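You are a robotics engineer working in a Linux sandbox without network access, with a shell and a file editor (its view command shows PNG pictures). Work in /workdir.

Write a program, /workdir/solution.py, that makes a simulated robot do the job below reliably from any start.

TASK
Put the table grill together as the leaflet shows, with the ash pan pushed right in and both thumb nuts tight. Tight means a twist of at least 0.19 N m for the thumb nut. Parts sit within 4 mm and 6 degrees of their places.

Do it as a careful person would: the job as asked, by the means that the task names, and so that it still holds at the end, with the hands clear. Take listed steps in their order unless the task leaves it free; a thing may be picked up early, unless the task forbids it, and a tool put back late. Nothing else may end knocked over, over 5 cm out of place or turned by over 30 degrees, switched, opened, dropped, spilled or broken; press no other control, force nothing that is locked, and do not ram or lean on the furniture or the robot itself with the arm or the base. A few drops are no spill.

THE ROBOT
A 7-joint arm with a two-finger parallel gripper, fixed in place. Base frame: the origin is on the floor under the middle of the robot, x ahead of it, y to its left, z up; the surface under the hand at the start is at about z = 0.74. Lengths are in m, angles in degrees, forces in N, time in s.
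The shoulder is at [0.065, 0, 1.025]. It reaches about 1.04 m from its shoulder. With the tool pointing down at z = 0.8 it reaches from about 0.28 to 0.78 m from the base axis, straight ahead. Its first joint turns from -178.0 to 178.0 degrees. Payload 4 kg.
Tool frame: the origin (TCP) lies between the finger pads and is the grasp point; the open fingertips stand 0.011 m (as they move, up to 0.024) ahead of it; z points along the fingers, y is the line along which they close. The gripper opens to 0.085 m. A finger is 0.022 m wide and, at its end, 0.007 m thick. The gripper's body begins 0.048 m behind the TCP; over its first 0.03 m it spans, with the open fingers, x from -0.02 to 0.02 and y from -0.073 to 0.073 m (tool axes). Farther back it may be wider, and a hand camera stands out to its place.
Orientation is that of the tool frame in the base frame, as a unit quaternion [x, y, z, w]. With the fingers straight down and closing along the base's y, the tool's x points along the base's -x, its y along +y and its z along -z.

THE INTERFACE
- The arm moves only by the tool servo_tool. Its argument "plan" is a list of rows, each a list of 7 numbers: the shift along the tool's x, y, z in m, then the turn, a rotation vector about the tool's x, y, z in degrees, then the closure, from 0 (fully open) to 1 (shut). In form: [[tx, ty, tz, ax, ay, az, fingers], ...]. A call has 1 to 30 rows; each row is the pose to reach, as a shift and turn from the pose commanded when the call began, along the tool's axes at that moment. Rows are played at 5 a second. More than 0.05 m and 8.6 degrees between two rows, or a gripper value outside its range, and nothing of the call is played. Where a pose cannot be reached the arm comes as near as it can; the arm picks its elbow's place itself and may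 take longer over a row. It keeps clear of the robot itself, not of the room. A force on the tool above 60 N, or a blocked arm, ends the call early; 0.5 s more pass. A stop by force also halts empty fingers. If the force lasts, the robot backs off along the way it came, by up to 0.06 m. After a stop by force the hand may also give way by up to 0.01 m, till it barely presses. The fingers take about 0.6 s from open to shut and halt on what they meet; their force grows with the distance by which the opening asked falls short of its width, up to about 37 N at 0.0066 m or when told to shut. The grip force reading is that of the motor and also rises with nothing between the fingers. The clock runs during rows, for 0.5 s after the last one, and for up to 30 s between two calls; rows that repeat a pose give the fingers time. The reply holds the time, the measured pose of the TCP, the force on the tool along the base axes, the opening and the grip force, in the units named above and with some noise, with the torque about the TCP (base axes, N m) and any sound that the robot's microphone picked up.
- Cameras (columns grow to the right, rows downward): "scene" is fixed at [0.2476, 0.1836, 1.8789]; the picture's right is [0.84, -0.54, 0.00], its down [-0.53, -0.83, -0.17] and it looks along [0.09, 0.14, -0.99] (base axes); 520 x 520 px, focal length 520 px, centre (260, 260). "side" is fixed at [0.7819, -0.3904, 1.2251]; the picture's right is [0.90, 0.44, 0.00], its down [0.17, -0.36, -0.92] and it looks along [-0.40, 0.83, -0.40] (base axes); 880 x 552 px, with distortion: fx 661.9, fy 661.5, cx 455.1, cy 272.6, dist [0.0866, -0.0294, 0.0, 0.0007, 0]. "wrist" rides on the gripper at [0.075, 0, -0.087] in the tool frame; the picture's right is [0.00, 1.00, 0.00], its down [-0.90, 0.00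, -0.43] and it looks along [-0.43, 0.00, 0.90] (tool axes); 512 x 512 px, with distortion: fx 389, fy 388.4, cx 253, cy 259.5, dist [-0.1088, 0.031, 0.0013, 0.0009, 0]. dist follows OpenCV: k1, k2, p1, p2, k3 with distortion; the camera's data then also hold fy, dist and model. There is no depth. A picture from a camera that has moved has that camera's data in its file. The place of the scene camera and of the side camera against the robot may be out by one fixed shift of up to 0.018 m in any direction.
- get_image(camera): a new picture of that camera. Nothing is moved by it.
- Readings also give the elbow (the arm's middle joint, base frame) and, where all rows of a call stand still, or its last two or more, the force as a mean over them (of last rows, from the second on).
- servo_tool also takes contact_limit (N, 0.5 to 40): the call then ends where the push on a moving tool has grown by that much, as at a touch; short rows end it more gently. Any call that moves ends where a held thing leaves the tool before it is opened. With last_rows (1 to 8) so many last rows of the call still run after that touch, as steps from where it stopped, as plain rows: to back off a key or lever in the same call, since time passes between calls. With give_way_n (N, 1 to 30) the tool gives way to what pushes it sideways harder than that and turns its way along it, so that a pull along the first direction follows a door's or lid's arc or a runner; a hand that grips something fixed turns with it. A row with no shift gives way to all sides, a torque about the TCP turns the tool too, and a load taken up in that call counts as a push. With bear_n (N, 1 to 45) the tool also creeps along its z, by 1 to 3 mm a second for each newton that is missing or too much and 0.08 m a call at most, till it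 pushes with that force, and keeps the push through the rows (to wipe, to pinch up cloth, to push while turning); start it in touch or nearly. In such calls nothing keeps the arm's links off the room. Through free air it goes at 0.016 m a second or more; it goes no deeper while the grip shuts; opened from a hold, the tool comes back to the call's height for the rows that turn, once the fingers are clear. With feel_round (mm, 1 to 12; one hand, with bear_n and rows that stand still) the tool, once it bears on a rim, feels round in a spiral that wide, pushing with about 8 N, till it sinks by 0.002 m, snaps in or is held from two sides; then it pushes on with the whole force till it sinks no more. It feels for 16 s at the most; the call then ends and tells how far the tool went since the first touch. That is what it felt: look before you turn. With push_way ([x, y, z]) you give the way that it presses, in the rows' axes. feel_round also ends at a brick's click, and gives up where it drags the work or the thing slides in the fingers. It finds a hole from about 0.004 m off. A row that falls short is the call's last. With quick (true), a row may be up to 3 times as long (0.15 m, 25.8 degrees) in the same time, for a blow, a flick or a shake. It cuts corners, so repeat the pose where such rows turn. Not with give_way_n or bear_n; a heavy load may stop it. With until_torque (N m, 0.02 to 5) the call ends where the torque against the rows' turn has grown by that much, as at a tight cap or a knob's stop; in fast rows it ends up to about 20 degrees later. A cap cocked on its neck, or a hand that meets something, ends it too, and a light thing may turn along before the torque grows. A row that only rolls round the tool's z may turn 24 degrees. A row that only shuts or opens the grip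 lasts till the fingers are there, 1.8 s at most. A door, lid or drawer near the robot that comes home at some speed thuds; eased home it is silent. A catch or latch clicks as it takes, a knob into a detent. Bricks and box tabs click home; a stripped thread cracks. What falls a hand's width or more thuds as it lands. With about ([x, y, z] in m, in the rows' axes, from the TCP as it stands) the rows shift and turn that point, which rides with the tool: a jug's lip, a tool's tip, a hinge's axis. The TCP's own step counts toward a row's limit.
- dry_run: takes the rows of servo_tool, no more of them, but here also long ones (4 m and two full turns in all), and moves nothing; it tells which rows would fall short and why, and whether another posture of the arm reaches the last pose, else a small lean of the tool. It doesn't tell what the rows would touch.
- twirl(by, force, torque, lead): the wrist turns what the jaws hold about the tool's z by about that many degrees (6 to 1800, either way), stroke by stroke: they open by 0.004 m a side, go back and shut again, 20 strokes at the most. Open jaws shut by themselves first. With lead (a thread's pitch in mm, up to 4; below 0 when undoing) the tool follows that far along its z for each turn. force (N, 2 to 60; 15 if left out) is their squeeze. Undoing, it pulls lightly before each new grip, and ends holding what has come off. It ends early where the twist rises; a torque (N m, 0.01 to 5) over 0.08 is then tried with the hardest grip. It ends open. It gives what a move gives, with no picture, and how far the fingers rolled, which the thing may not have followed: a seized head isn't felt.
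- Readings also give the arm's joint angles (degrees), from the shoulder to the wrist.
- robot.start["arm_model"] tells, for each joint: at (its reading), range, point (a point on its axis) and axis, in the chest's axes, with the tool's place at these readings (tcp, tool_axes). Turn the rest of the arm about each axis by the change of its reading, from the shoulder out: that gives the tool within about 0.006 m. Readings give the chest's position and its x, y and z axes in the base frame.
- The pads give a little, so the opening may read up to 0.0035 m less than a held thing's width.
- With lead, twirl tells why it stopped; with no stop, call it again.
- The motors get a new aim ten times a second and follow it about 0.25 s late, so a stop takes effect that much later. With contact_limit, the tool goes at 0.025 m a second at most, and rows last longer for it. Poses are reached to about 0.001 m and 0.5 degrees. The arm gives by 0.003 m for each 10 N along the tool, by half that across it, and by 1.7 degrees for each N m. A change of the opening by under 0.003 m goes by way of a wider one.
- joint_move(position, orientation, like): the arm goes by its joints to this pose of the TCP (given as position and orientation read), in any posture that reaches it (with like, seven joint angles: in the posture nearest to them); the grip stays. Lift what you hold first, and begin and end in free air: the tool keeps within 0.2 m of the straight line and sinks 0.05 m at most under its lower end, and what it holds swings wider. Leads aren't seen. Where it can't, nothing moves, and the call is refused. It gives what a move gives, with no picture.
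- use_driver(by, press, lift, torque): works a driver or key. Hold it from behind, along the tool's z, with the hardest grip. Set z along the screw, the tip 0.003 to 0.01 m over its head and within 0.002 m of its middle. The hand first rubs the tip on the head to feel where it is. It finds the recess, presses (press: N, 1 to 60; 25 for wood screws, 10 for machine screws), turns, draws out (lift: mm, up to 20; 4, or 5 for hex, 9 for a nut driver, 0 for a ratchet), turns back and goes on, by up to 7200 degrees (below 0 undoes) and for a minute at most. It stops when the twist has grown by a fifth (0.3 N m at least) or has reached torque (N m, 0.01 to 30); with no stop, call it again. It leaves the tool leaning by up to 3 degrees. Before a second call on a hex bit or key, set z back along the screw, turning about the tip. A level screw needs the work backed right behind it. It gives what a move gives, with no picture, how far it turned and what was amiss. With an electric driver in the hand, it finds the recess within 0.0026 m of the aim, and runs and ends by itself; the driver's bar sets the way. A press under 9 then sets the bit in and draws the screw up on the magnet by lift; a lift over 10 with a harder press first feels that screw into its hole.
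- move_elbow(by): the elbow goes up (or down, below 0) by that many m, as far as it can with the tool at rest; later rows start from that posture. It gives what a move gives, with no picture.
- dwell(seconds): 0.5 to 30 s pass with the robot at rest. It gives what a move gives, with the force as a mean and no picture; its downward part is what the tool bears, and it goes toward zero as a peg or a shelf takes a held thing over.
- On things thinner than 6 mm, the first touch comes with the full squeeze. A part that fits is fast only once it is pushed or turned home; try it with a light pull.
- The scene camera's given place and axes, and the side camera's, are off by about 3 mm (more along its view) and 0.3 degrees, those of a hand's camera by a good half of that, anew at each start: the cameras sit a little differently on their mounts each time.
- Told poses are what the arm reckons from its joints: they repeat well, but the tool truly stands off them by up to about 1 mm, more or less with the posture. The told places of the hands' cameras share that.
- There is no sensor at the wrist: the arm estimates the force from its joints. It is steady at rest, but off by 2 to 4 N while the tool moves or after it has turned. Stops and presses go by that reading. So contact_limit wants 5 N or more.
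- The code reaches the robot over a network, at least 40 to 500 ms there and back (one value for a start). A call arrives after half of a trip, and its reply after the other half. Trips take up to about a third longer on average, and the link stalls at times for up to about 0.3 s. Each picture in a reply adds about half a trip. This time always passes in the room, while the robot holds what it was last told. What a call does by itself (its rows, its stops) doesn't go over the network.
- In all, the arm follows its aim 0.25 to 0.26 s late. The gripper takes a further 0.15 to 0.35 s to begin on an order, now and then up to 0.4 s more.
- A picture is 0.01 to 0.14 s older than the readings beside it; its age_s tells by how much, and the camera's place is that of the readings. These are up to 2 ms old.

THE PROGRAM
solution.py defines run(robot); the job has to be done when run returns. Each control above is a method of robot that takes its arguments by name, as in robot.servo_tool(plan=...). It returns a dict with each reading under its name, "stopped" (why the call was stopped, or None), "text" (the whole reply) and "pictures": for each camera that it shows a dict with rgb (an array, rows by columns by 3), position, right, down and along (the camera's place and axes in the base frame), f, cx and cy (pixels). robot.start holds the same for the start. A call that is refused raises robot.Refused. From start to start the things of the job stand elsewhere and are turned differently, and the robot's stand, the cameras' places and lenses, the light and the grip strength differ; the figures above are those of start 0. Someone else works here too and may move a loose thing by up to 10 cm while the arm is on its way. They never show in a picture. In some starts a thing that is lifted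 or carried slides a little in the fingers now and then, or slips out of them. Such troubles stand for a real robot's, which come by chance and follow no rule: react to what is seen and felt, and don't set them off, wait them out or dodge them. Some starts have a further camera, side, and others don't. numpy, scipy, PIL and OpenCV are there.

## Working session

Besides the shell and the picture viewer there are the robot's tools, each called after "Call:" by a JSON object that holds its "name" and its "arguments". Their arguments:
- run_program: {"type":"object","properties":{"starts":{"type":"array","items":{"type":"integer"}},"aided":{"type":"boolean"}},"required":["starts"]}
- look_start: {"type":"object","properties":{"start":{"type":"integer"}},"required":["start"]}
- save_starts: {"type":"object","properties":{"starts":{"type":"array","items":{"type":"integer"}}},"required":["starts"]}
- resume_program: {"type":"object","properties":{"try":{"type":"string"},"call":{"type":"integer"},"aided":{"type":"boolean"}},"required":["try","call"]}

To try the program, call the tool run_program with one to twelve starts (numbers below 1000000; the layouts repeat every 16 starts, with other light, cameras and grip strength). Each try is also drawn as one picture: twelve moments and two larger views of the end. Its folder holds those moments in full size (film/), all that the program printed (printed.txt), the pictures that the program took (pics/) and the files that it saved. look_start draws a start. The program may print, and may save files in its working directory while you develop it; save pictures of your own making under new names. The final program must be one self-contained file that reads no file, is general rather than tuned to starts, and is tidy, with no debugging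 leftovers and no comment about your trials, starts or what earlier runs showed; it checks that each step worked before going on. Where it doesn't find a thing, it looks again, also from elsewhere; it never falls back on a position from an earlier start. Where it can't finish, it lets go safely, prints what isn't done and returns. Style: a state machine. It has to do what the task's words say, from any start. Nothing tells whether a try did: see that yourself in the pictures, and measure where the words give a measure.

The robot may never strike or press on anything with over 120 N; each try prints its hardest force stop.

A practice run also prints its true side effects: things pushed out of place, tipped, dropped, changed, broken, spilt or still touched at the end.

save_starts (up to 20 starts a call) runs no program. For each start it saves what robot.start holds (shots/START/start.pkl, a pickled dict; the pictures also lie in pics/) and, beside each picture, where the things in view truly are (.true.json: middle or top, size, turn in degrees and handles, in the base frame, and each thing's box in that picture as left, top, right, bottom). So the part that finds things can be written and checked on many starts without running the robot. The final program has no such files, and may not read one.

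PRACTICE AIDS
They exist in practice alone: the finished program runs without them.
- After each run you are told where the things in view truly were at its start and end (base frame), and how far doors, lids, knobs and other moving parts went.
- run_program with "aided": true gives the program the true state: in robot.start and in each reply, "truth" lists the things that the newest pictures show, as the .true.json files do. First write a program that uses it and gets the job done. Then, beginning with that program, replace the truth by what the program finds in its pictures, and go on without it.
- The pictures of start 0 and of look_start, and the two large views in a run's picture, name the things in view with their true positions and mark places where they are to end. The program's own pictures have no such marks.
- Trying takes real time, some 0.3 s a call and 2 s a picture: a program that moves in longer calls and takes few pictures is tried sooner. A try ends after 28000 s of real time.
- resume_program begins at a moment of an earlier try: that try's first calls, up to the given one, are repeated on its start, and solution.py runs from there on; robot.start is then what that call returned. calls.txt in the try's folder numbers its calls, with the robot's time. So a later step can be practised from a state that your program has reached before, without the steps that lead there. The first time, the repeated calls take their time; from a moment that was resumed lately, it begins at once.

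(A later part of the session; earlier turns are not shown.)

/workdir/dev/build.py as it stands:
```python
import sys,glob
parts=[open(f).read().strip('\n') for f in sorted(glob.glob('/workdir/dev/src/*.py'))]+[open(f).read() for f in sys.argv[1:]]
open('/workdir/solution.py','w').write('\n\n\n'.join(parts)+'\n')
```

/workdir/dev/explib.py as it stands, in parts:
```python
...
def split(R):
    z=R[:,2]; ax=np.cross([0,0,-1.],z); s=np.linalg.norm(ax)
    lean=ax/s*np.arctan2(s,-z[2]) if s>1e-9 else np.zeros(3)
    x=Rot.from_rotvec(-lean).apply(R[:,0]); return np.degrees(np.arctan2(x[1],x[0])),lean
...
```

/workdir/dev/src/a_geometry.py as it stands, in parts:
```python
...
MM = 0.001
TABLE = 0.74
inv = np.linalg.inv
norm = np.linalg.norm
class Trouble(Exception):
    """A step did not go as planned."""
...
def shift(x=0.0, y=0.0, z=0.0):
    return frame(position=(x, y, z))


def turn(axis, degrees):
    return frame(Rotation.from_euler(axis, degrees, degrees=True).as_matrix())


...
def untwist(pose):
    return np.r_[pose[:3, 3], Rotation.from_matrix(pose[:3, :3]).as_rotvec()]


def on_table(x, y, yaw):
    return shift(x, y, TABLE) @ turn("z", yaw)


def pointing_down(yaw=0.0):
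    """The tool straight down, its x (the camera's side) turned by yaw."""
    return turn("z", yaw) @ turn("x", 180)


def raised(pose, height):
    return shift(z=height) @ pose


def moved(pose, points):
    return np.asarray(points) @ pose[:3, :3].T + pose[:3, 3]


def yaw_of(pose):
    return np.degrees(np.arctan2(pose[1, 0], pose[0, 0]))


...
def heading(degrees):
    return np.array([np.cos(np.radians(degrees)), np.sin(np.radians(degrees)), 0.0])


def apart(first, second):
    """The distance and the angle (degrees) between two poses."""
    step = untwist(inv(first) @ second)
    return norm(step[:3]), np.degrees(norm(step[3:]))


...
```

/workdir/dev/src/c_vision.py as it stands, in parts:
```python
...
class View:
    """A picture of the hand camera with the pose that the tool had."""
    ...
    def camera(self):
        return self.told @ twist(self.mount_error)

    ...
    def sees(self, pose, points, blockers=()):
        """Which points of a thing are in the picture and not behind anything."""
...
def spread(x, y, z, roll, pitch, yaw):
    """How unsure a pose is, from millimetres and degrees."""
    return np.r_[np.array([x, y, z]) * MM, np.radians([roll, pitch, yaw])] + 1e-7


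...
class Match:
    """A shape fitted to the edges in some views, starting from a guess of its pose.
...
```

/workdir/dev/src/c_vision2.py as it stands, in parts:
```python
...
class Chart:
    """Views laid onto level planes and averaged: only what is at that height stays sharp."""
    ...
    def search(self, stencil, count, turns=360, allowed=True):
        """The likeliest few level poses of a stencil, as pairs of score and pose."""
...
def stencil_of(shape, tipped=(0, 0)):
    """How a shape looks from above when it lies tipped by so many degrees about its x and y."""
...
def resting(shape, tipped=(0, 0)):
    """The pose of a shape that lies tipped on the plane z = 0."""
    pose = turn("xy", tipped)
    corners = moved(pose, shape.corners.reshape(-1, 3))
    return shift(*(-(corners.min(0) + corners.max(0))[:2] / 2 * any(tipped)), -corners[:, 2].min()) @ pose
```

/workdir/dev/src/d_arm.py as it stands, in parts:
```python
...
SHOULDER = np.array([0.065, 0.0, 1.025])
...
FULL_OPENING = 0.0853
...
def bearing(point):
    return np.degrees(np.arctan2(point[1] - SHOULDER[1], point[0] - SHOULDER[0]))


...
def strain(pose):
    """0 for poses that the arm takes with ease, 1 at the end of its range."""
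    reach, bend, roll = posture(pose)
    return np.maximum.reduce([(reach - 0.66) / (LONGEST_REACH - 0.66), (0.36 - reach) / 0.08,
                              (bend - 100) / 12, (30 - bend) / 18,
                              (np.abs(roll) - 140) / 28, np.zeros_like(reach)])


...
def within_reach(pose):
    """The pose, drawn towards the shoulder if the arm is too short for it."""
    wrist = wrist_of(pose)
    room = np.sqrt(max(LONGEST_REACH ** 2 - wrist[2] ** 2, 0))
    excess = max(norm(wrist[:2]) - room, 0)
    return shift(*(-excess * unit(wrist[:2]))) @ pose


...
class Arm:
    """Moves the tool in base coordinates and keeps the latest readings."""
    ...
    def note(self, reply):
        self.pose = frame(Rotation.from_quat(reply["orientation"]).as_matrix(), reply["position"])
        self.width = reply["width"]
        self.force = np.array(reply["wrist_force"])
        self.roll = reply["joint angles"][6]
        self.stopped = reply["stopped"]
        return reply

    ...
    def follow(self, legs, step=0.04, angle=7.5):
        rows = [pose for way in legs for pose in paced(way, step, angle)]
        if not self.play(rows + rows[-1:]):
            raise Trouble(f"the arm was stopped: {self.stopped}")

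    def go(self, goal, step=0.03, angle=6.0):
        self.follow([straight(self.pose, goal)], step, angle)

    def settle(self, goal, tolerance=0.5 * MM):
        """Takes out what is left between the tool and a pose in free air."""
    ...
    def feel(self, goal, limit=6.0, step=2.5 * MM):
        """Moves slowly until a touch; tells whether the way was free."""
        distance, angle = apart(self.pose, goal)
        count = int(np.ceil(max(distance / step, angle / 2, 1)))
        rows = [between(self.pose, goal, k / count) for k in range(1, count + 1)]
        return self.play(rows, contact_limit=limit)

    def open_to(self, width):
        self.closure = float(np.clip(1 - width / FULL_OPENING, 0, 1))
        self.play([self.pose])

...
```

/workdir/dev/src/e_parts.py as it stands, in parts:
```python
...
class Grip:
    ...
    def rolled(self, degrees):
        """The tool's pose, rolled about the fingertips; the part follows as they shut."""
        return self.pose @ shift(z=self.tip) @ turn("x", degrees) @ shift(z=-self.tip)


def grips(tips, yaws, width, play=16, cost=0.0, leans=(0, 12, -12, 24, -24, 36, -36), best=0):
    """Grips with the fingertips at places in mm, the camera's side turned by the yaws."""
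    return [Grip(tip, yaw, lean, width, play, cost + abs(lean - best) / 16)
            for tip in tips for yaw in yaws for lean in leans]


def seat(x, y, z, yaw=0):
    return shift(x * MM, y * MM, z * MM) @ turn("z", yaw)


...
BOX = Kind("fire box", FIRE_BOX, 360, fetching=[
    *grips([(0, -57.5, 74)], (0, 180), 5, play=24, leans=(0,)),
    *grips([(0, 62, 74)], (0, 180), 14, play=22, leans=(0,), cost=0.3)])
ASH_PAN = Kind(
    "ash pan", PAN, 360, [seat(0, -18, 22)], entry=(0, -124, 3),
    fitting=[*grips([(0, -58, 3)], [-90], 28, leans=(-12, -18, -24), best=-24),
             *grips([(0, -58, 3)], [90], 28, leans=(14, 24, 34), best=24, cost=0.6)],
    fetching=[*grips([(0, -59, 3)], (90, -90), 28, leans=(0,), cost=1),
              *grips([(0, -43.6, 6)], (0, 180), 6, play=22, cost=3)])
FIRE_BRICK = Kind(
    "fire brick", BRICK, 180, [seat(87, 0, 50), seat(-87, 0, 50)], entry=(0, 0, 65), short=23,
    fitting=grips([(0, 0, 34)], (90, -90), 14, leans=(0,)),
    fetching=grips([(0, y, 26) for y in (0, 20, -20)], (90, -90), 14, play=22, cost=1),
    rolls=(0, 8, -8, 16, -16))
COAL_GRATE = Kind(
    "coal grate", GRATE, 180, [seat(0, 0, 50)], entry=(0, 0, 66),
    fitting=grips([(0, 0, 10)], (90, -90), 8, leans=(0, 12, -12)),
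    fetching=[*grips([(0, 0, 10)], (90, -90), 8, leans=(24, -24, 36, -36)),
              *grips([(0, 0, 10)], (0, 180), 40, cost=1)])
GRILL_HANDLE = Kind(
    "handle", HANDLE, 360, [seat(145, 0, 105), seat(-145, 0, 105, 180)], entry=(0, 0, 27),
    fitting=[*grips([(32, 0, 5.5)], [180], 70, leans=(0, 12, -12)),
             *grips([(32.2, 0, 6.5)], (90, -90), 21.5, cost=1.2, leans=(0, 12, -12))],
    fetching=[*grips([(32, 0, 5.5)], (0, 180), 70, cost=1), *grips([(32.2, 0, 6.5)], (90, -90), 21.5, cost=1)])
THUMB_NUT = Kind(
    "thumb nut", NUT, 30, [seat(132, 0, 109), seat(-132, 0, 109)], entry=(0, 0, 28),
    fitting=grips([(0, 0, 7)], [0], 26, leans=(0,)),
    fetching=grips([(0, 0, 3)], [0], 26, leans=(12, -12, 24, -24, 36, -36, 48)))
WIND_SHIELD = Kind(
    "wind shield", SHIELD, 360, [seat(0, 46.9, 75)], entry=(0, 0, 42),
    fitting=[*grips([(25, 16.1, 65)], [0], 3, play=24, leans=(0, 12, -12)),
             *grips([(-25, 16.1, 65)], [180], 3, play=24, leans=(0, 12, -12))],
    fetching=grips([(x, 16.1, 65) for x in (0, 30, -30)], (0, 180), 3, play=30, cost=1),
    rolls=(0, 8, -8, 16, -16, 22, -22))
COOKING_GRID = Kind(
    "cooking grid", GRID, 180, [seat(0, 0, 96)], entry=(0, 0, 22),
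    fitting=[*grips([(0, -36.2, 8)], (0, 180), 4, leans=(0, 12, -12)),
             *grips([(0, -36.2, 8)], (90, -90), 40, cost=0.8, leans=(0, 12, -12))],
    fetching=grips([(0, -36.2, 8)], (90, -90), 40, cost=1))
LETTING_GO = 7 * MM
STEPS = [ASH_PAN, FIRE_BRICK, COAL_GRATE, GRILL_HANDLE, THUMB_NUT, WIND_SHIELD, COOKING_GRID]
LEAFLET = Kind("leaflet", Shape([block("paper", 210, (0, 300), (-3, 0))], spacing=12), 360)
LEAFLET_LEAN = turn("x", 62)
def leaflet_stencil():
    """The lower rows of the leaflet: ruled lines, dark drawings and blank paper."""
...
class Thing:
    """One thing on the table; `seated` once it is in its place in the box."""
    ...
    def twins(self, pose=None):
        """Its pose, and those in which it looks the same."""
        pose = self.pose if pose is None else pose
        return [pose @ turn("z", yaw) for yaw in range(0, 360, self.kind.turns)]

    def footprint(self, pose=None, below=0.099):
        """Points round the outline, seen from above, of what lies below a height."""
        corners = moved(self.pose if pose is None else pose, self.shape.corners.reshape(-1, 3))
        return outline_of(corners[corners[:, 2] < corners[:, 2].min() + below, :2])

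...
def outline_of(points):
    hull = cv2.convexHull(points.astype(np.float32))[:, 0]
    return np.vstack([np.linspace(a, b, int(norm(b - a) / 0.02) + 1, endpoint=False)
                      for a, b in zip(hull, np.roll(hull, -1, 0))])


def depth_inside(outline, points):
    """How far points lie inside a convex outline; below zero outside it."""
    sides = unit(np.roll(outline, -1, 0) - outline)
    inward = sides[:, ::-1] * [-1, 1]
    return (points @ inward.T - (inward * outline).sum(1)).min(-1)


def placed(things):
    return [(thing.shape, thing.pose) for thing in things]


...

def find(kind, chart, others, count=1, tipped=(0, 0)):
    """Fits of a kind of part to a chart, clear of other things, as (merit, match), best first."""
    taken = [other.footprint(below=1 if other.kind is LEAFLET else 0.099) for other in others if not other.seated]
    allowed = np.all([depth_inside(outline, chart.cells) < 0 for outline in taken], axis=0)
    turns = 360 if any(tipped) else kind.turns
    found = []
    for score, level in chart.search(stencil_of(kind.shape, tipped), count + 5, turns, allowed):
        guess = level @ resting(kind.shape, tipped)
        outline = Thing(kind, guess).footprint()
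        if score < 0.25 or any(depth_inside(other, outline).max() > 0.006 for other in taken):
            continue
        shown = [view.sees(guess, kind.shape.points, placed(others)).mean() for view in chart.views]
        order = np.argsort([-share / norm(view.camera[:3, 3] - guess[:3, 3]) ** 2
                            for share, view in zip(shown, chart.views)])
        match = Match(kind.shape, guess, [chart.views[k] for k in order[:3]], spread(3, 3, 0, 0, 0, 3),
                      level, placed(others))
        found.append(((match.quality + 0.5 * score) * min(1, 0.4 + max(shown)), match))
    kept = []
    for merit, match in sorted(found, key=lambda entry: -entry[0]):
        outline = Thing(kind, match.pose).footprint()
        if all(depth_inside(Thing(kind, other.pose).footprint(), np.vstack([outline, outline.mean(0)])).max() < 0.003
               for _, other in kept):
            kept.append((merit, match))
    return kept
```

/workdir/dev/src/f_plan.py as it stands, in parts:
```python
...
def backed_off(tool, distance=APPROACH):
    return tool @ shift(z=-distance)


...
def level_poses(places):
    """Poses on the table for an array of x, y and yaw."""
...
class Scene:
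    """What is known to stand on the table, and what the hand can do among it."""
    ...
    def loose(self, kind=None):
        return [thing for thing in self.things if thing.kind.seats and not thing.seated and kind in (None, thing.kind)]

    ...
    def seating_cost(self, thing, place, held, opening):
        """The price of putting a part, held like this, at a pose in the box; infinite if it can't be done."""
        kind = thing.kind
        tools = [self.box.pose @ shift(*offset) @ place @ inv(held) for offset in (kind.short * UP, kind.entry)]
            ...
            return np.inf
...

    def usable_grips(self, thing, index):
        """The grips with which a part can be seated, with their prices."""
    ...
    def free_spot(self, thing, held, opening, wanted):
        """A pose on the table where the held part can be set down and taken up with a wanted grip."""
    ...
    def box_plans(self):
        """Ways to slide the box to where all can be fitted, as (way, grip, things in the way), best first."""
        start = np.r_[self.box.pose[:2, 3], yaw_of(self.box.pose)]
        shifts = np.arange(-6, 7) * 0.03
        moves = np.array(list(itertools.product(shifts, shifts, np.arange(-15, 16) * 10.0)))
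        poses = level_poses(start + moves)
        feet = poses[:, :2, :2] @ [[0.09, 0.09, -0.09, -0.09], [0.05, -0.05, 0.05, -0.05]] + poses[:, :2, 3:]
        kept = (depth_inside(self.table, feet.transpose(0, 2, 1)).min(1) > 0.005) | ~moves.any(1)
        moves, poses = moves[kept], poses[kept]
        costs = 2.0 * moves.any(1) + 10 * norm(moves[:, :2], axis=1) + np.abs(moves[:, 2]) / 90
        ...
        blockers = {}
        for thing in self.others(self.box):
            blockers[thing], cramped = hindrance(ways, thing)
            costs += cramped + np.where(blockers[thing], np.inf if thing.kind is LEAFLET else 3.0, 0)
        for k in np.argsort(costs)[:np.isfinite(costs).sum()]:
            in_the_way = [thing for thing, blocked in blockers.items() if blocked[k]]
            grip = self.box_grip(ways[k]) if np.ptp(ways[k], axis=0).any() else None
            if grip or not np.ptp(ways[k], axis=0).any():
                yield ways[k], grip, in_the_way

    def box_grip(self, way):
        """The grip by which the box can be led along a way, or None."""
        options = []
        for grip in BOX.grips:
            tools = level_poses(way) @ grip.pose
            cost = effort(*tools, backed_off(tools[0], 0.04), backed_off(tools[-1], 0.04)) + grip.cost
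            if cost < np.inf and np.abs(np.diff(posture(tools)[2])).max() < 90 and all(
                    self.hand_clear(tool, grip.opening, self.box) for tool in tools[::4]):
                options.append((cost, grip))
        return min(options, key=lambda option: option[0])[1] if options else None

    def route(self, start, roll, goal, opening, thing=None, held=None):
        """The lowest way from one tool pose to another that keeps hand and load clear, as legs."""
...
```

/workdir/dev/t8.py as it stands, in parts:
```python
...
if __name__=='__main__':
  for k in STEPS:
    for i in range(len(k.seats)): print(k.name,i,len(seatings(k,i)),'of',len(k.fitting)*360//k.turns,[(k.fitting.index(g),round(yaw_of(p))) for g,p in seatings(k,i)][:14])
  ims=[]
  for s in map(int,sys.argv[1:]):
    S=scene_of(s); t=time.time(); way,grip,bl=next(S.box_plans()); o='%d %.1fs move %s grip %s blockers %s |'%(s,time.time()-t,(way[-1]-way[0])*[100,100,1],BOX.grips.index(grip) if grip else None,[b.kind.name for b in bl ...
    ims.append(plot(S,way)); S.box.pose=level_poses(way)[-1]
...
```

View /tmp/m0.png

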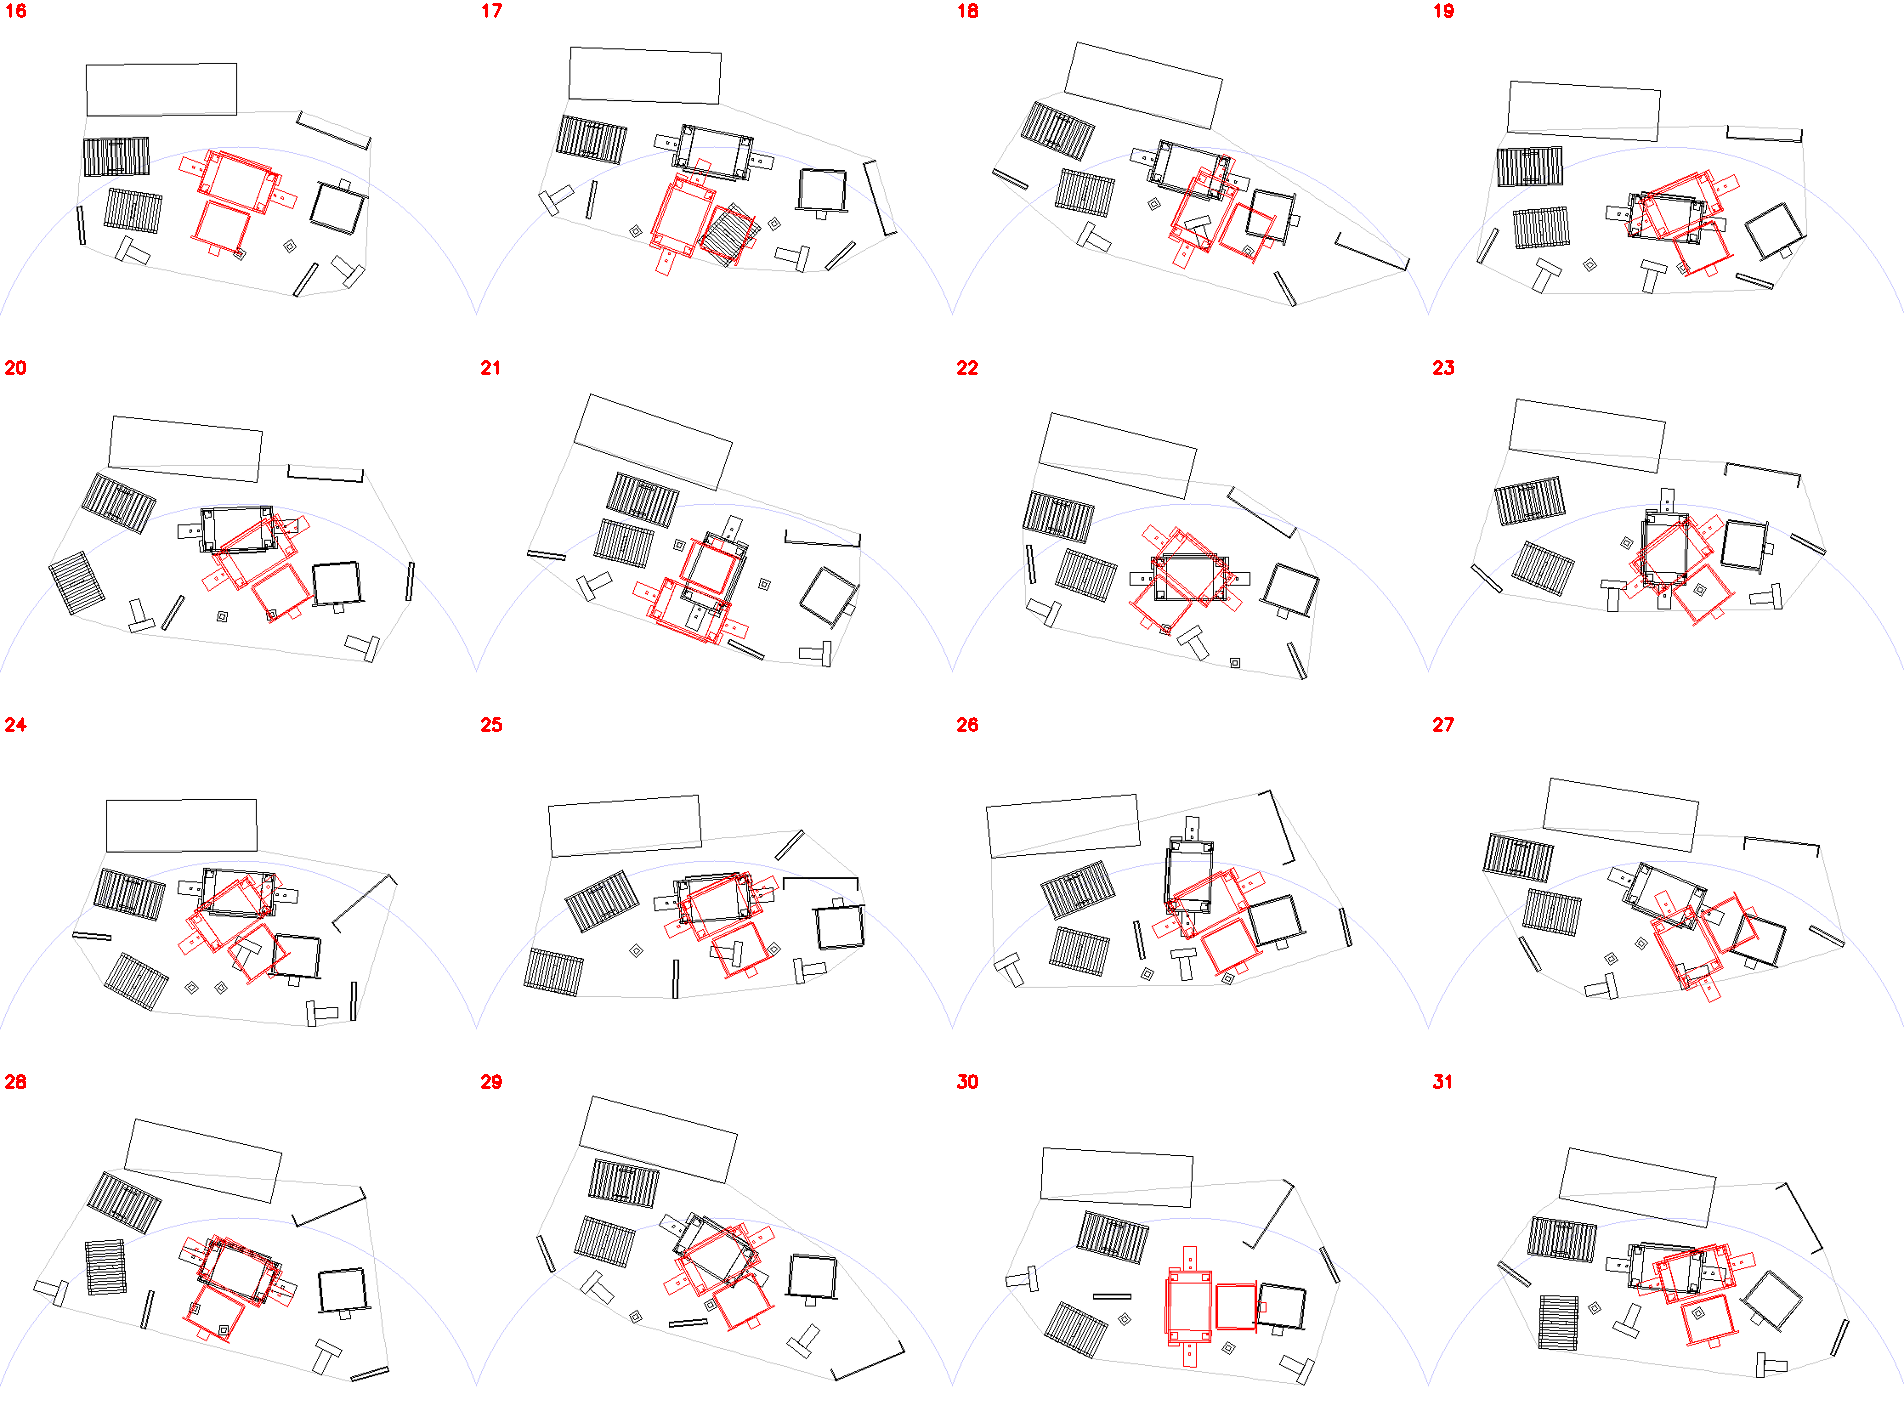

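```bash
cd /workdir/dev; python3 - <<'E'
f='/workdir/dev/src/e_parts.py'; s=open(f).read()
s=s.replace('''    fetching=[*grips([(0, -59, 3)], (90, -90), 28, leans=(0,), cost=1),
              *grips([(0, -43.6, 6)], (0, 180), 6, play=22, cost=3)])''','''    fetching=[*grips([(0, -61, 4)], (90, -90), 28, leans=(0,), cost=1),
              *grips([(0, 68.5, 4)], (0, 180), 3, play=22, cost=2.5, leans=(0, 20, -20)),
              *grips([(63, 0, 4), (-63, 0, 4)], (90, -90), 3, play=22, cost=2.5, leans=(0, 20, -20))])''')
s=s.replace("(0, -58, 3)]","(0, -58.5, 3.5)]")
open(f,'w').write(s)
f='/workdir/dev/src/f_plan.py'; s=open(f).read()
s=s.replace('''    def box_grip(self, way):''','''    def box_plan(self):
        """Of the best few plans, the one that leaves the fewest parts out of the hand's reach."""
        rated = []
        for cost, way, grip, in_the_way in itertools.islice(self.box_plans(), 0, 60, 3):
            after, pose = Scene(), level_poses(way)[-1]
            after.things = [Thing(BOX, pose), *(thing for thing in self.things if thing.kind is LEAFLET)]
            shut_in = []
            for kind in STEPS:
                shut_in += [thing for thing in self.loose(kind) if thing not in in_the_way
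                            and grip and not after.pickup(thing, kind.grips)]
                after.things += [Thing(kind, pose @ place) for place in kind.seats]
            rated.append((cost + 3 * len(shut_in), way, grip, in_the_way + shut_in))
            if not shut_in:
                break
        if not rated:
            raise Trouble("there is no place for the fire box")
        return min(rated, key=lambda plan: plan[0])[1:]

    def box_grip(self, way):''')
s=s.replace("yield ways[k], grip, in_the_way","yield costs[k], ways[k], grip, in_the_way").replace("as (way, grip, things in the way)","as (cost, way, grip, things in the way)")
open(f,'w').write(s)
f='/workdir/dev/t8.py'; s=open(f).read()
s=s.replace("next(S.box_plans())","S.box_plan()").replace("  for k in STEPS:\n    for i in range(len(k.seats)): print","  for k in []:\n    for i in range(len(k.seats)): print")
open(f,'w').write(s)
E
cat > src/g_job.py <<'E'
# ---------------------------------------------------------------------- the job

TIGHT = 0.28
THREAD = 1.0
MOST_TROUBLES = 8


class Job:
    """The state machine: every state is a method that returns the next state."""

    def __init__(self, robot):
        self.robot, self.arm, self.scene = robot, Arm(robot), Scene()
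        self.mount_error = np.zeros(6)
        self.views = []
        self.tasks = [(kind, index) for kind in STEPS for index in range(len(kind.seats))]
        self.thing = self.grip = self.held = self.place = self.wanted = None
        self.troubles = self.misses = self.drags = 0
        overview = robot.start["pictures"]["scene"]
        drop = (TABLE - overview["position"][2]) / overview["along"][2]
        self.middle = bearing(np.add(overview["position"], drop * np.array(overview["along"])))

    def run(self):
        state = self.survey
        while state:
            try:
                state = state()
            except (Trouble, self.robot.Refused) as trouble:
                print(f"{state.__name__}: {trouble}")
                self.troubles += 1
                state = self.recover if self.troubles <= MOST_TROUBLES else self.give_up

    # ---- seeing and going

    def look(self):
        picture = self.robot.get_image(camera="wrist")["pictures"]["wrist"]
        return View(picture, self.arm.pose, self.arm.width, self.mount_error)

    def travel(self, goal):
        carried = self.thing if self.held is not None else None
        legs = self.scene.route(self.arm.pose, self.arm.roll, goal, self.arm.width, carried, self.held)
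        self.arm.follow(legs, *((0.04, 7.5) if carried is None else (0.03, 6.0)))

    def look_from(self, point, distance, roll):
        """A view of a point from above, the camera turned by roll against the arm's line."""
        for lean in range(0, 50, 4):
            outward = turn("z", bearing(point))
            tool = shift(*point) @ outward @ turn("y", -lean) @ pointing_down(roll) @ shift(0.02, 0, -distance)
            if strain(tool) < 0.8:
                break
        self.travel(within_reach(tool))
        return self.look()

    def sweep(self, bearings, reach=0.54, lean=6):
        for angle in sorted(bearings, key=lambda a: a * np.sign(bearings.mean() - bearing(self.arm.pose[:3, 3]))):
            self.travel(shift(*(SHOULDER + reach * heading(angle))[:2], TABLE + 0.41)
                        @ turn("z", angle) @ turn("y", -lean) @ pointing_down(90))
            self.views.append(self.look())

    def whole_chart(self):
        corners = [view.tool[:2, 3] + 0.42 * heading(angle)[:2] for view in self.views for angle in range(0, 360, 90)]
        return Chart(self.views, np.min(corners, 0), np.max(corners, 0))

    def spot(self, thing, views, within=0.06):
        """Finds a thing that stands on the table near its known place; tells whether it is there."""
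        chart = Chart(views, thing.pose[:2, 3] - within - 0.12, thing.pose[:2, 3] + within + 0.12)
        others = [other for other in self.scene.others(thing) if not (thing.kind is BOX and other.seated)]
        found = find(thing.kind, chart, others, near=(thing.pose, within))
        if not found or found[0][0] < LEAST_MERIT:
            return False
        thing.pose = min(thing.twins(found[0][1].pose), key=lambda twin: apart(twin, thing.pose)[1])
        return True

    def measure_held(self, view, unsure):
        """Fits the part in the fingers; tells whether it is there."""
        pads = view.tool @ shift(z=self.grip.tip - 0.008)
        match = Match(self.thing.shape, view.tool @ self.held, [view], unsure, pads,
                      placed(other for other in self.scene.others(self.thing) if other.seated))
        if match.quality > LEAST_QUALITY:
            self.held = inv(view.tool) @ match.pose
            self.thing.pose = match.pose
        return match.quality > LEAST_QUALITY

    def move_box_to(self, pose):
        """Takes note of a new pose of the box, with all that is seated in it."""
        change = pose @ inv(self.scene.box.pose)
        for thing in self.scene.things:
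            if thing.seated:
                thing.pose = change @ thing.pose

    # ---- states

    def survey(self):
        """Looks over the table until the fire box is found."""
        for offsets in (np.arange(-66, 61, 21), np.array([-110, -88, 82, 104])):
            self.sweep(self.middle + offsets)
            found = find(BOX, self.whole_chart(), [])
            if found and found[0][0] > LEAST_MERIT:
                self.scene.box = Thing(BOX, found[0][1].pose)
                self.scene.box.seated = True
                self.scene.things = [self.scene.box]
                for score, level in self.whole_chart().search(leaflet_stencil(), 1):
                    if score > 0.7:
                        self.scene.things.append(Thing(LEAFLET, level @ LEAFLET_LEAN))
                return self.calibrate
        raise Trouble("the fire box is not in sight")

    def calibrate(self):
        """Views the box from four sides, to tell its front and to learn the camera's true mount."""
        box = self.scene.box
        top = moved(box.pose, 0.105 * UP)
        views = [self.look_from(top, distance, roll)
                 for distance, roll in ((0.15, 125), (0.09, 45), (0.15, -35), (0.09, -115))]
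        views += [view for view in self.views if view.sees(box.pose, box.shape.points).mean() > 0.6]
        for _ in range(3):
            match = max((Match(box.shape, box.pose @ turn("z", yaw), views, spread(2, 2, 0, 0, 0, 1))
                         for yaw in (0, 180)), key=lambda fit: fit.quality)
            match = Match(box.shape, match.pose, views, spread(1, 1, 0, 0, 0, 0.5),
                          mount_spread=spread(2, 2, 4, 0.2, 0.2, 0.2))
            box.pose = match.pose
        if match.quality < 0.45:
            raise Trouble("the fire box does not look as it should")
        self.views += views[:4]
        return self.take_stock

    def take_stock(self):
        """Finds all the parts, looking again from elsewhere for those that are missing."""
        scene, middle = self.scene, bearing(self.scene.box.pose[:3, 3])
        for offsets, reach, lean in ((), 0, 0), (np.arange(-60, 81, 20), 0.56, 16), (np.arange(-70, 91, 20), 0.42, 0):
            if len(offsets):
                self.sweep(middle + offsets, reach, lean)
            chart = self.whole_chart()
            missing = []
            for kind in (ASH_PAN, COAL_GRATE, GRILL_HANDLE, THUMB_NUT, FIRE_BRICK, WIND_SHIELD, COOKING_GRID):
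                count = len(kind.seats) - sum(thing.kind is kind for thing in scene.things)
                found = [match for merit, match in find(kind, chart, scene.things, count)
                         if merit > LEAST_MERIT][:count] if count else []
                scene.things += [Thing(kind, match.pose) for match in found]
                missing += [kind.name] * (count - len(found))
            if not missing:
                scene.table = outline_of(np.vstack([thing.footprint(below=0.01) for thing in scene.things]))
                return self.choose
        raise Trouble("not in sight: " + ", ".join(missing))

    def arrange(self):
        """Makes room for the box to stand where the arm can do every step."""
        self.scene.box_way, self.grip, in_the_way = self.scene.box_plan()
        for thing in in_the_way:
            if self.scene.pickup(thing, thing.kind.grips):
                self.thing, self.place, self.wanted = thing, None, thing.kind.fitting
                return self.fetch
        if in_the_way:
            raise Trouble(f"the {in_the_way[0].kind.name} is in the way and out of reach")
        return self.slide_box if self.grip else self.plan_step

    def slide_box(self):
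        arm, box, grip, way = self.arm, self.scene.box, self.grip, self.scene.box_way
        self.thing, self.drags = box, self.drags + 1
        if self.drags > 6:
            raise Trouble("the fire box does not stay where it is put")
        arm.open_to(grip.opening)
        self.travel(within_reach(backed_off(box.pose @ grip.pose, 0.07)))
        before = box.pose
        if not self.spot(box, [self.look()], 0.12):
            raise Trouble("the fire box is not where it was")
        if apart(before, box.pose)[0] > 0.006:
            return self.arrange
        self.close_on(box.pose @ grip.pose, grip)
        tools = level_poses(way) @ grip.pose
        start = arm.pose @ inv(tools[0])
        arm.follow([[arm.pose, *(raised(start @ tool, 0.003) for tool in tools)]], 0.008, 2.5)
        box.pose = arm.pose @ inv(grip.pose)
        box.pose = on_table(*box.pose[:2, 3], yaw_of(box.pose))
        arm.go(raised(arm.pose, -0.002))
        arm.open_to(grip.opening)
        arm.go(within_reach(raised(arm.pose, 0.1)))
        if not self.spot(box, [self.look()], 0.05):
            raise Trouble("the fire box is not where it was led")
        return self.arrange

    def choose(self):
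        if not self.tasks:
            return self.finish
        return self.arrange if self.tasks[0][0] is ASH_PAN else self.plan_step

    def plan_step(self):
        """Picks the part for the next seat; one that can't go straight there is first laid nearer."""
        scene, (kind, index) = self.scene, self.tasks[0]
        parts = scene.loose(kind)
        self.wanted = scene.usable_grips(parts[0], index)
        if not self.wanted:
            raise Trouble(f"the hand does not get to the seat of the {kind.name}")
        for choice, prices, self.place in ((self.wanted, self.wanted, index), (kind.grips, None, None)):
            options = [(pickup[0], part) for part in parts if (pickup := scene.pickup(part, choice, prices))]
            if options:
                self.thing = min(options, key=lambda option: option[0])[1]
                return self.fetch
        for other in sorted(scene.loose(), key=lambda other: apart(other.pose, parts[0].pose)[0])[1:4]:
            without = Scene()
            without.things = scene.others(other)
            if without.pickup(parts[0], kind.grips) and scene.pickup(other, other.kind.grips):
                self.thing, self.wanted = other, other.kind.fitting
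                return self.fetch
        raise Trouble(f"the {kind.name} is out of reach")

    def pickup(self):
        if self.place is None:
            return self.scene.pickup(self.thing, self.thing.kind.grips)
        return self.scene.pickup(self.thing, self.wanted, self.wanted)

    def close_on(self, tool, grip):
        """Brings the open fingers round a thing and shuts them."""
        arm = self.arm
        arm.go(within_reach(backed_off(tool, 0.05)))
        if not arm.feel(tool, 7.0, 0.004):
            raise Trouble("the fingers met something")
        arm.settle(tool, 0.8 * MM)
        arm.open_to(0)
        if not -0.004 < arm.width - grip.width < 0.004:
            raise Trouble("the fingers did not close on the part")

    def fetch(self):
        """Looks at the part from close by, takes it and lifts it."""
        arm, thing = self.arm, self.thing
        _, grip, twin, roll = self.pickup()
        arm.open_to(grip.opening)
        self.travel(within_reach(backed_off(twin @ grip.rolled(roll))))
        before = thing.pose
        if not self.spot(thing, [self.look()]):
            return self.seek
        tool = thing.pose @ inv(before) @ twin @ grip.rolled(roll)
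        distance, angle = apart(before, thing.pose)
        if distance > 0.008 or angle > 8 or strain(tool) > 1:
            return self.choose
        self.grip = grip
        self.close_on(tool, grip)
        self.held = inv(grip.pose)
        lifted = within_reach(raised(arm.pose, 0.012))
        arm.follow([[arm.pose, lifted, within_reach(raised(lifted, 0.025))]], 0.012, 3.0)
        if not self.measure_held(self.look(), spread(2.5, 0.5, 2.5, 1 + abs(roll) / 8, 2.5, 1)):
            raise Trouble(f"the {thing.kind.name} is not in the fingers")
        self.misses = 0
        return self.set_aside if self.place is None else self.line_up

    def set_aside(self):
        """Sets the held part down at a free spot."""
        arm, opening = self.arm, self.grip.opening
        spot = self.scene.free_spot(self.thing, self.held, opening, self.wanted)
        if spot is None:
            raise Trouble(f"there is no room for the {self.thing.kind.name}")
        self.travel(raised(spot @ inv(self.held), 0.03))
        if not self.measure_held(self.look(), spread(2, 0.4, 2, 0.7, 3, 0.7)):
            raise Trouble(f"the {self.thing.kind.name} is not in the fingers")
        tool = spot @ inv(self.held)
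        arm.go(raised(tool, 0.012))
        self.lower(tool, -UP)
        self.thing.pose = spot
        self.let_go(opening)
        return self.choose

    def lower(self, tool, direction, limit=6.0):
        """Feels its way to a pose, and a little past it; gives how far it stayed short."""
        self.arm.feel(shift(*(0.0015 * direction)) @ tool, limit, 0.002)
        return (tool[:3, 3] - self.arm.pose[:3, 3]) @ direction

    def let_go(self, opening):
        arm = self.arm
        self.held = None
        arm.open_to(opening)
        arm.go(within_reach(backed_off(arm.pose, 0.06)), 0.02)

    def seated_tool(self, offset):
        """The tool's pose with the held part at an offset (in the box's frame) from its seat."""
        return self.scene.box.pose @ shift(*offset) @ self.seat @ inv(self.held)

    def line_up(self):
        """Carries the part to its seat's entry, and measures it and the box in one picture."""
        arm, scene, thing, kind = self.arm, self.scene, self.thing, self.thing.kind
        opening = self.grip.width + LETTING_GO
        cost, self.seat = min(((scene.seating_cost(thing, place, self.held, opening), place)
                               for place in thing.twins(kind.seats[self.place])), key=lambda option: option[0])
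        if cost == np.inf or self.misses > 3:
            self.troubles += 1
            return self.set_aside
        if not self.misses:
            self.travel(self.seated_tool(kind.entry))
        for _ in range(3):
            view = self.look()
            if not self.measure_held(view, spread(1.5, 0.3, 1.5, 0.5, 2, 0.5)):
                raise Trouble(f"the {kind.name} is not in the fingers")
            match = Match(FIRE_BOX, scene.box.pose, [view], spread(1.5, 1.5, 0.7, 0.05, 0.05, 0.3),
                          blockers=placed([thing, *(other for other in scene.others(scene.box) if other.seated)]))
            if match.quality < 0.3:
                raise Trouble("the fire box is not where it was")
            self.move_box_to(match.pose)
            distance, angle = apart(arm.pose, self.seated_tool(kind.entry))
            arm.settle(self.seated_tool(kind.entry))
            if distance < 0.004 and angle < 2.5:
                break
        return {ASH_PAN: self.slide_in, THUMB_NUT: self.screw_on}.get(kind, self.lower_in)

    def back_out(self):
        """After a miss: back to the entry, to measure again."""
        self.misses += 1
        self.arm.go(self.seated_tool(self.thing.kind.entry), 0.01)
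        return self.line_up

    def slide_in(self):
        """Slides the pan through the slot and pushes it right home."""
        inward = self.scene.box.pose[:3, 1]
        if not self.arm.feel(self.seated_tool((0, -0.012, 0.002)), 7.0, 0.004):
            return self.back_out
        self.arm.go(self.seated_tool((0, -0.012, 0.0005)))
        if self.lower(self.seated_tool((0, 0.002, 0.0005)), inward, 7.0) > 0.0045:
            return self.back_out
        return self.release

    def lower_in(self):
        """Lowers the part into its seat, or as near to it as the fingers can go."""
        kind = self.thing.kind
        goal = self.seated_tool((kind.short + 0.0015 * bool(kind.short)) * UP)
        if self.lower(goal, -UP) > 0.002:
            return self.back_out
        return self.release

    def screw_on(self):
        """Sets the nut on its stud and turns it down until it is tight."""
        arm = self.arm
        short = self.lower(self.seated_tool((0, 0, 0)), -UP, 5.0)
        print("nut short", short)
        self.held = None
        for _ in range(8):
            reply = arm.note(self.robot.twirl(by=1800, force=15, torque=TIGHT, lead=THREAD))
            print(reply["text"], (arm.pose[2, 3] - TABLE))
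            if arm.stopped:
                break
        self.held = inv(self.grip.pose)
        return self.release

    def release(self):
        self.thing.pose = self.scene.box.pose @ self.seat
        self.let_go(self.grip.width + LETTING_GO)
        return self.inspect

    def inspect(self):
        """Checks that the part sits in its seat."""
        thing, scene = self.thing, self.scene
        self.arm.open_to(FULL_OPENING)
        view = self.look()
        match = Match(thing.shape, thing.pose, [view], spread(2, 2, 2, 2, 2, 2),
                      blockers=placed(other for other in scene.others(thing) if other.seated))
        print("inspect", thing.kind.name, match.quality, match.count, untwist(inv(thing.pose) @ match.pose) * [1e3, 1e3, 1e3, 57, 57, 57])
        thing.seated = True
        self.tasks.pop(0)
        self.troubles = 0
        return self.choose

    def seek(self):
        """Looks round for a part that is not where it was."""
        thing = self.thing
        self.arm.open_to(FULL_OPENING)
        point = np.r_[thing.pose[:2, 3], TABLE]
        views = []
        for distance, roll in ((0.27, 70), (0.27, -70)):
            views.append(self.look_from(point, distance, roll))
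            if self.spot(thing, views, 0.16):
                return self.choose
        raise Trouble(f"the {thing.kind.name} is not in sight")

    def recover(self):
        arm = self.arm
        if self.scene.table is None:
            return self.give_up
        self.held = None
        arm.open_to(self.grip.opening if self.grip else FULL_OPENING)
        arm.go(within_reach(raised(arm.pose, 0.06)))
        return self.seek if self.thing else self.choose

    def finish(self):
        self.travel(within_reach(raised(self.arm.pose, 0.1)))
        print("The grill is put together.")

    def give_up(self):
        print("Not done: " + ", ".join(kind.name for kind, _ in self.tasks))


def run(robot):
    Job(robot).run()
E
python3 - <<'E'
f='/workdir/dev/src/e_parts.py'; s=open(f).read()
a=s.index('def find(')
s=s[:a]+'''LEAST_MERIT = 0.68
LEAST_QUALITY = 0.3


def find(kind, chart, others, count=1, tipped=(0, 0), near=None):
    """Fits of a kind of part to a chart, clear of other things, as (merit, match), best first.

    `near` is a pose that it is thought to have, and how far from it to look.
    """
    taken = [other.footprint(below=1 if other.kind is LEAFLET else 0.099) for other in others]
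    allowed = np.all([depth_inside(outline, chart.cells) < 0 for outline in taken], axis=0)
    if near:
        allowed = allowed & (norm(chart.cells - near[0][:2, 3], axis=2) < near[1])
    turns = 360 if any(tipped) else kind.turns
    found = []
    for score, level in chart.search(stencil_of(kind.shape, tipped), count + 5, turns, allowed):
        guess = level @ resting(kind.shape, tipped)
        outline = Thing(kind, guess).footprint()
        if score < 0.25 or any(depth_inside(other, outline).max() > 0.006 for other in taken):
            continue
        shown = [view.sees(guess, kind.shape.points, placed(others)).mean() for view in chart.views]
        order = np.argsort([-share / norm(view.camera[:3, 3] - guess[:3, 3]) ** 2
                            for share, view in zip(shown, chart.views)])
        match = Match(kind.shape, guess, [chart.views[k] for k in order[:3]], spread(4, 4, 0, 0, 0, 3),
                      level, placed(others))
        found.append(((match.quality + 0.5 * score) * min(1, 0.5 + max(shown)), match))
    kept = []
    for merit, match in sorted(found, key=lambda entry: -entry[0]):
        outline = Thing(kind, match.pose).footprint()
        if all(depth_inside(Thing(kind, other.pose).footprint(), np.vstack([outline, outline.mean(0)])).max() < 0.003
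               for _, other in kept):
            kept.append((merit, match))
    return kept
'''
open(f,'w').write(s)
E
cat > x_debug.py <<'E'
import pickle,time,traceback,sys
_LOG=open('trace.txt','w'); _D=dict(views=[],matches=[],t=0.0,truth=None,job=None,depth=0,state='')
def _w(*a): print('%6.1f'%_D['t'],*a,file=_LOG,flush=True)
_print=print
def print(*a,**k):
    if 'file' in k: return _print(*a,**k)
    _w('PRINT',*a); _print(*[str(x)[:150] for x in a],**k)
np.set_printoptions(precision=2,suppress=True,linewidth=200)
_SH={FIRE_BOX:'box',PAN:'pan',BRICK:'brick',GRATE:'grate',HANDLE:'handle',NUT:'nut',SHIELD:'shield',GRID:'grid'}
def _six(P): return untwist(P)*[1e3,1e3,1e3,57.3,57.3,57.3]
class _Robot:
    def __init__(s,r): s.r=r; s.start=r.start; s.Refused=r.Refused; s.n=0
    def __getattr__(s,name):
        def call(**k):
            rep=getattr(s.r,name)(**k); s.n+=1; _D['t']=rep.get('time_s',_D['t'])
            if rep.get('truth'): _D['truth']=rep['truth']
            if name!='get_image':
                kk={a:(len(b) if a=='plan' else b) for a,b in k.items()}
                extra=[l for l in rep['text'].split('\n') if not any(l.startswith(x) for x in ('time_s','position','orientation','wrist_','width','gripper_force','joint angles','elbow','chest','truth'))]
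                _w('  #%d'%s.n,name,kk,'p',np.array(rep['position'])*1e3,'F',np.array(rep['wrist_force']),'w%.1f'%(rep['width']*1e3),'q',np.array(rep['joint angles']).round().astype(int)[[2,3,5,6]],'|',rep['stopped'] or '',' '.join(extra)[:400])
            return rep
        return call
_vi=View.__init__
def _view(s,picture,tool,width,err):
    _vi(s,picture,tool,width,err); s.id=len(_D['views'])
    _D['views'].append(dict({k:v for k,v in picture.items() if k!='rgb'},png=cv2.imencode('.png',picture['rgb'])[1],tool=tool,width=width,state=_D['state'],t=_D['t'],truth=_D['truth'],err=err.copy())); _w('  view',s.id)
View.__init__=_view
_mi=Match.__init__
def _match(s,shape,guess,views,unsure,about=None,blockers=(),mount_spread=None):
    _mi(s,shape,guess,views,unsure,about,blockers,mount_spread)
    s.rec=dict(shape=_SH.get(shape),guess=guess,pose=s.pose,views=[v.id for v in views],unsure=unsure,about=about,blockers=[(_SH.get(a),b) for a,b in blockers if a in _SH],quality=s.quality,state=_D['state'],err=views[0].mount_error.copy())
    if not _D['depth']: _note(s)
def _note(s,x=''):
    r=s.rec; _D['matches'].append(r); A=r['about'] if r['about'] is not None and not x else r['guess']
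    _w('  match',len(_D['matches'])-1,r['shape'],'v',r['views'],'q%.2f n%d'%(s.quality,s.count),x,'d',_six(inv(A)@s.pose@inv(r['guess'])@A),'at',np.r_[s.pose[:3,3]*1e3,yaw_of(s.pose)])
Match.__init__=_match
_find=find
def find(*a,**k):
    _D['depth']+=1
    try: F=_find(*a,**k)
    finally: _D['depth']-=1
    for merit,m in F[:(a[3] if len(a)>3 else 1)+1]: _note(m,'merit %.2f'%merit)
    return F
def _wrap(name):
    f=getattr(Job,name)
    def g(self):
        _D['state']=name; _w('STATE',name,self.thing.kind.name if self.thing else '','place',self.place,'grip',(self.grip.lean,round(self.grip.width*1e3)) if self.grip else '')
        return f(self)
    g.__name__=name; setattr(Job,name,g)
import inspect as _ins
for _n,_f in list(vars(Job).items()):
    if callable(_f) and not _n.startswith('_') and _n not in ('run','look','whole_chart','pickup') and len(_ins.signature(_f).parameters)==1: _wrap(_n)
def run(robot):
    t=time.time(); job=Job(_Robot(robot)); _D['job']=job
    try: job.run()
    except Exception: _w(traceback.format_exc()); _print(traceback.format_exc()[-900:])
    _w('END real %.0f cpu %.0f'%(time.time()-t,time.process_time()),'err',job.mount_error*[1e3,1e3,1e3,57.3,57.3,57.3])
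    pickle.dump(dict(views=_D['views'],matches=_D['matches'],things=[(t.kind.name,t.pose,t.seated) for t in job.scene.things]),open('dbg.pkl','wb'))
E
python3 t8.py $(seq 16 31) | cut -c1-260; python3 build.py x_debug.py
```

```text
16 2.5s move [0. 0. 0.] grip None blockers [] |  pan:STAGE(l0 r0 0.03) rick:0.0 rick:0.2 rate:0.1 ndle:0.9 ndle:1.3  nut:0.2  nut:0.4 ield:4.0r-16 grid:1.7 5
17 1.1s move [ -18.   -9. -100.] grip 2 blockers ['coal grate'] |  pan:1.0 rick:0.2 rick:0.2 moved ndle:1.3 ndle:2.1  nut:0.2  nut:0.2 ield:1.5 grid:STAGE(l24 r0 0.11) 4
18 1.3s move [  -3.  -12. -100.] grip 2 blockers ['handle'] |  pan:1.1 rick:0.4 rick:STAGE(l24 r0 0.37) rate:0.3 moved ndle:0.7  nut:0.4  nut:0.1 ield:0.4 grid:STAGE(l36 r0 0.16) 6
19 2.5s move [ 6.  0. 30.] grip 0 blockers [] |  pan:1.1 rick:0.3 rick:0.3 rate:0.1 ndle:1.6 ndle:0.5  nut:0.3  nut:0.3 ield:3.1r-16 grid:1.6 3
20 1.3s move [  -6.   -6. -150.] grip 2 blockers [] |  pan:0.9 rick:0.7 rick:0.2 rate:0.3 ndle:1.1 ndle:0.5  nut:0.6  nut:0.3 ield:STAGE(l0 r22 0.23) grid:2.1 5
21 2.0s move [-12.   3. -90.] grip 1 blockers [] |  pan:1.0 rick:2.3r-8 rick:STAGE(l0 r0 0.10) rate:0.2 ndle:0.7 ndle:0.5  nut:0.2  nut:0.2 ield:0.5 grid:1.3 4
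22 3.1s move [  3.   0. -40.] grip 0 blockers [] |  pan:2.5 rick:0.3 rick:1.1 rate:0.2 ndle:1.2 ndle:0.5  nut:0.3  nut:1.4 ield:1.2 grid:1.5 4
23 0.9s move [  0.  -3. -50.] grip 0 blockers [] |  pan:1.3 rick:1.5r8 rick:1.3 rate:0.2 ndle:1.4 ndle:2.4  nut:0.4  nut:0.1 ield:STAGE(l-24 r-22 0.16) grid:2.8 5
24 1.5s move [  -6.   -3. -140.] grip 2 blockers ['handle'] |  pan:STAGE(l0 r0 0.02) rick:0.2 rick:0.2 rate:0.3 ndle:1.1 moved  nut:0.5  nut:0.5 ield:1.0 grid:0.4 6
25 2.0s move [ 0. -3. 20.] grip 0 blockers ['handle'] |  pan:STAGE(l0 r0 0.03) rick:0.1 rick:STAGE(l12 r0 0.19) rate:0.2 ndle:1.1 moved  nut:0.2  nut:0.3 ield:1.9r-8 grid:0.4 6
26 0.8s move [ -6.  -3. -60.] grip 0 blockers ['handle'] |  pan:1.2 rick:0.6 rick:0.1 rate:0.2 moved ndle:1.2  nut:0.6  nut:0.3 ield:STAGE(l36 r0 0.21) grid:0.4 3
27 1.0s move [ -3. -15. -40.] grip 0 blockers ['handle'] |  pan:2.1 rick:0.5 rick:0.1 rate:0.2 moved ndle:0.5  nut:0.1  nut:0.4 ield:STAGE(l0 r22 0.14) grid:STAGE(l36 r0 0.15) 4
28 1.1s move [  0.   0. -10.] grip 0 blockers [] |  pan:1.4 rick:0.1 rick:0.2 rate:0.5 ndle:1.5 ndle:1.4  nut:0.2  nut:0.2 ield:2.6r-8 grid:STAGE(l36 r0 0.15) 4
29 1.9s move [ 0. -3. 60.] grip 0 blockers [] |  pan:1.8 rick:STAGE(l12 r0 0.29) rick:0.3 rate:1.0 ndle:1.1 ndle:1.4  nut:0.6  nut:0.2 ield:0.4 grid:STAGE(l24 r0 0.18) 7
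30 3.0s move [0. 0. 0.] grip None blockers [] |  pan:1.4 rick:1.2 rick:0.4 rate:0.4 ndle:1.5 ndle:1.1  nut:0.0  nut:0.4 ield:2.0 grid:0.3 4
31 3.1s move [ 6. -6. 20.] grip 0 blockers [] |  pan:3.7 rick:0.2 rick:0.8 rate:0.2 ndle:0.6 ndle:0.3  nut:0.1  nut:0.2 ield:4.3r16 grid:0.6 4
```

Call:
{"name": "run_program", "arguments": {"starts": [30], "aided": true}}

```text
start 30: the program ran to its end; ended at 504 s after 207 calls; force stops 0; side effects: grill drawer is still touched; picture: runs/007_start30/film.png
truly, at the start (base frame, m): grill fire box middle [0.359, 0.35, 0.801], turned 49.0 degrees; ash pan middle [0.547, 0.175, 0.754], turned -48.0 degrees; coal grate middle [0.081, 0.495, 0.753], turned -67.0 degrees; cooking grid middle [0.322, 0.633, 0.754], turned 125.0 degrees; wind shield middle [0.696, 0.402, 0.787], turned -163.0 degrees; fire brick middle [0.214, 0.509, 0.763], turned -131.0 degrees; grill handle middle [0.052, 0.709, 0.752], turned -33.0 degrees; fire brick middle [0.734, 0.182, 0.763], turned 165.0 degrees; grill handle middle [0.478, 0.028, 0.752], turned -66.0 degrees; thumb nut middle [0.2, 0.438, 0.748], turned 86.0 degrees; thumb nut middle [0.369, 0.189, 0.748], turned 109.0 degrees
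truly, at the end (base frame, m): grill fire box middle [0.359, 0.35, 0.801], turned 49.0 degrees; ash pan middle [0.47, 0.254, 0.776], turned 50.0 degrees; coal grate middle [0.081, 0.495, 0.753], turned -67.0 degrees; cooking grid middle [0.322, 0.633, 0.754], turned 125.0 degrees; wind shield middle [0.696, 0.402, 0.787], turned -163.0 degrees; fire brick middle [0.214, 0.509, 0.763], turned -131.0 degrees; grill handle middle [0.052, 0.709, 0.752], turned -33.0 degrees; fire brick middle [0.734, 0.182, 0.763], turned 165.0 degrees; grill handle middle [0.478, 0.028, 0.752], turned -66.0 degrees; thumb nut middle [0.2, 0.438, 0.748], turned 86.0 degrees; thumb nut middle [0.369, 0.189, 0.748], turned 109.0 degrees
line_up: the fire box is not where it was
fetch: the fingers did not close on the part
line_up: the fire box is not where it was
line_up: the fire box is not where it was
line_up: the fire box is not where it was
line_up: the fire box is not where it was
line_up: the fire box is not where it was
line_up: the fire box is not where it was
line_up: the fire box is not where it was
Not done: ash pan, fire brick, fire brick, coal grate, handle, handle, thumb nut, thumb nut, wind shield, cooking grid
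```

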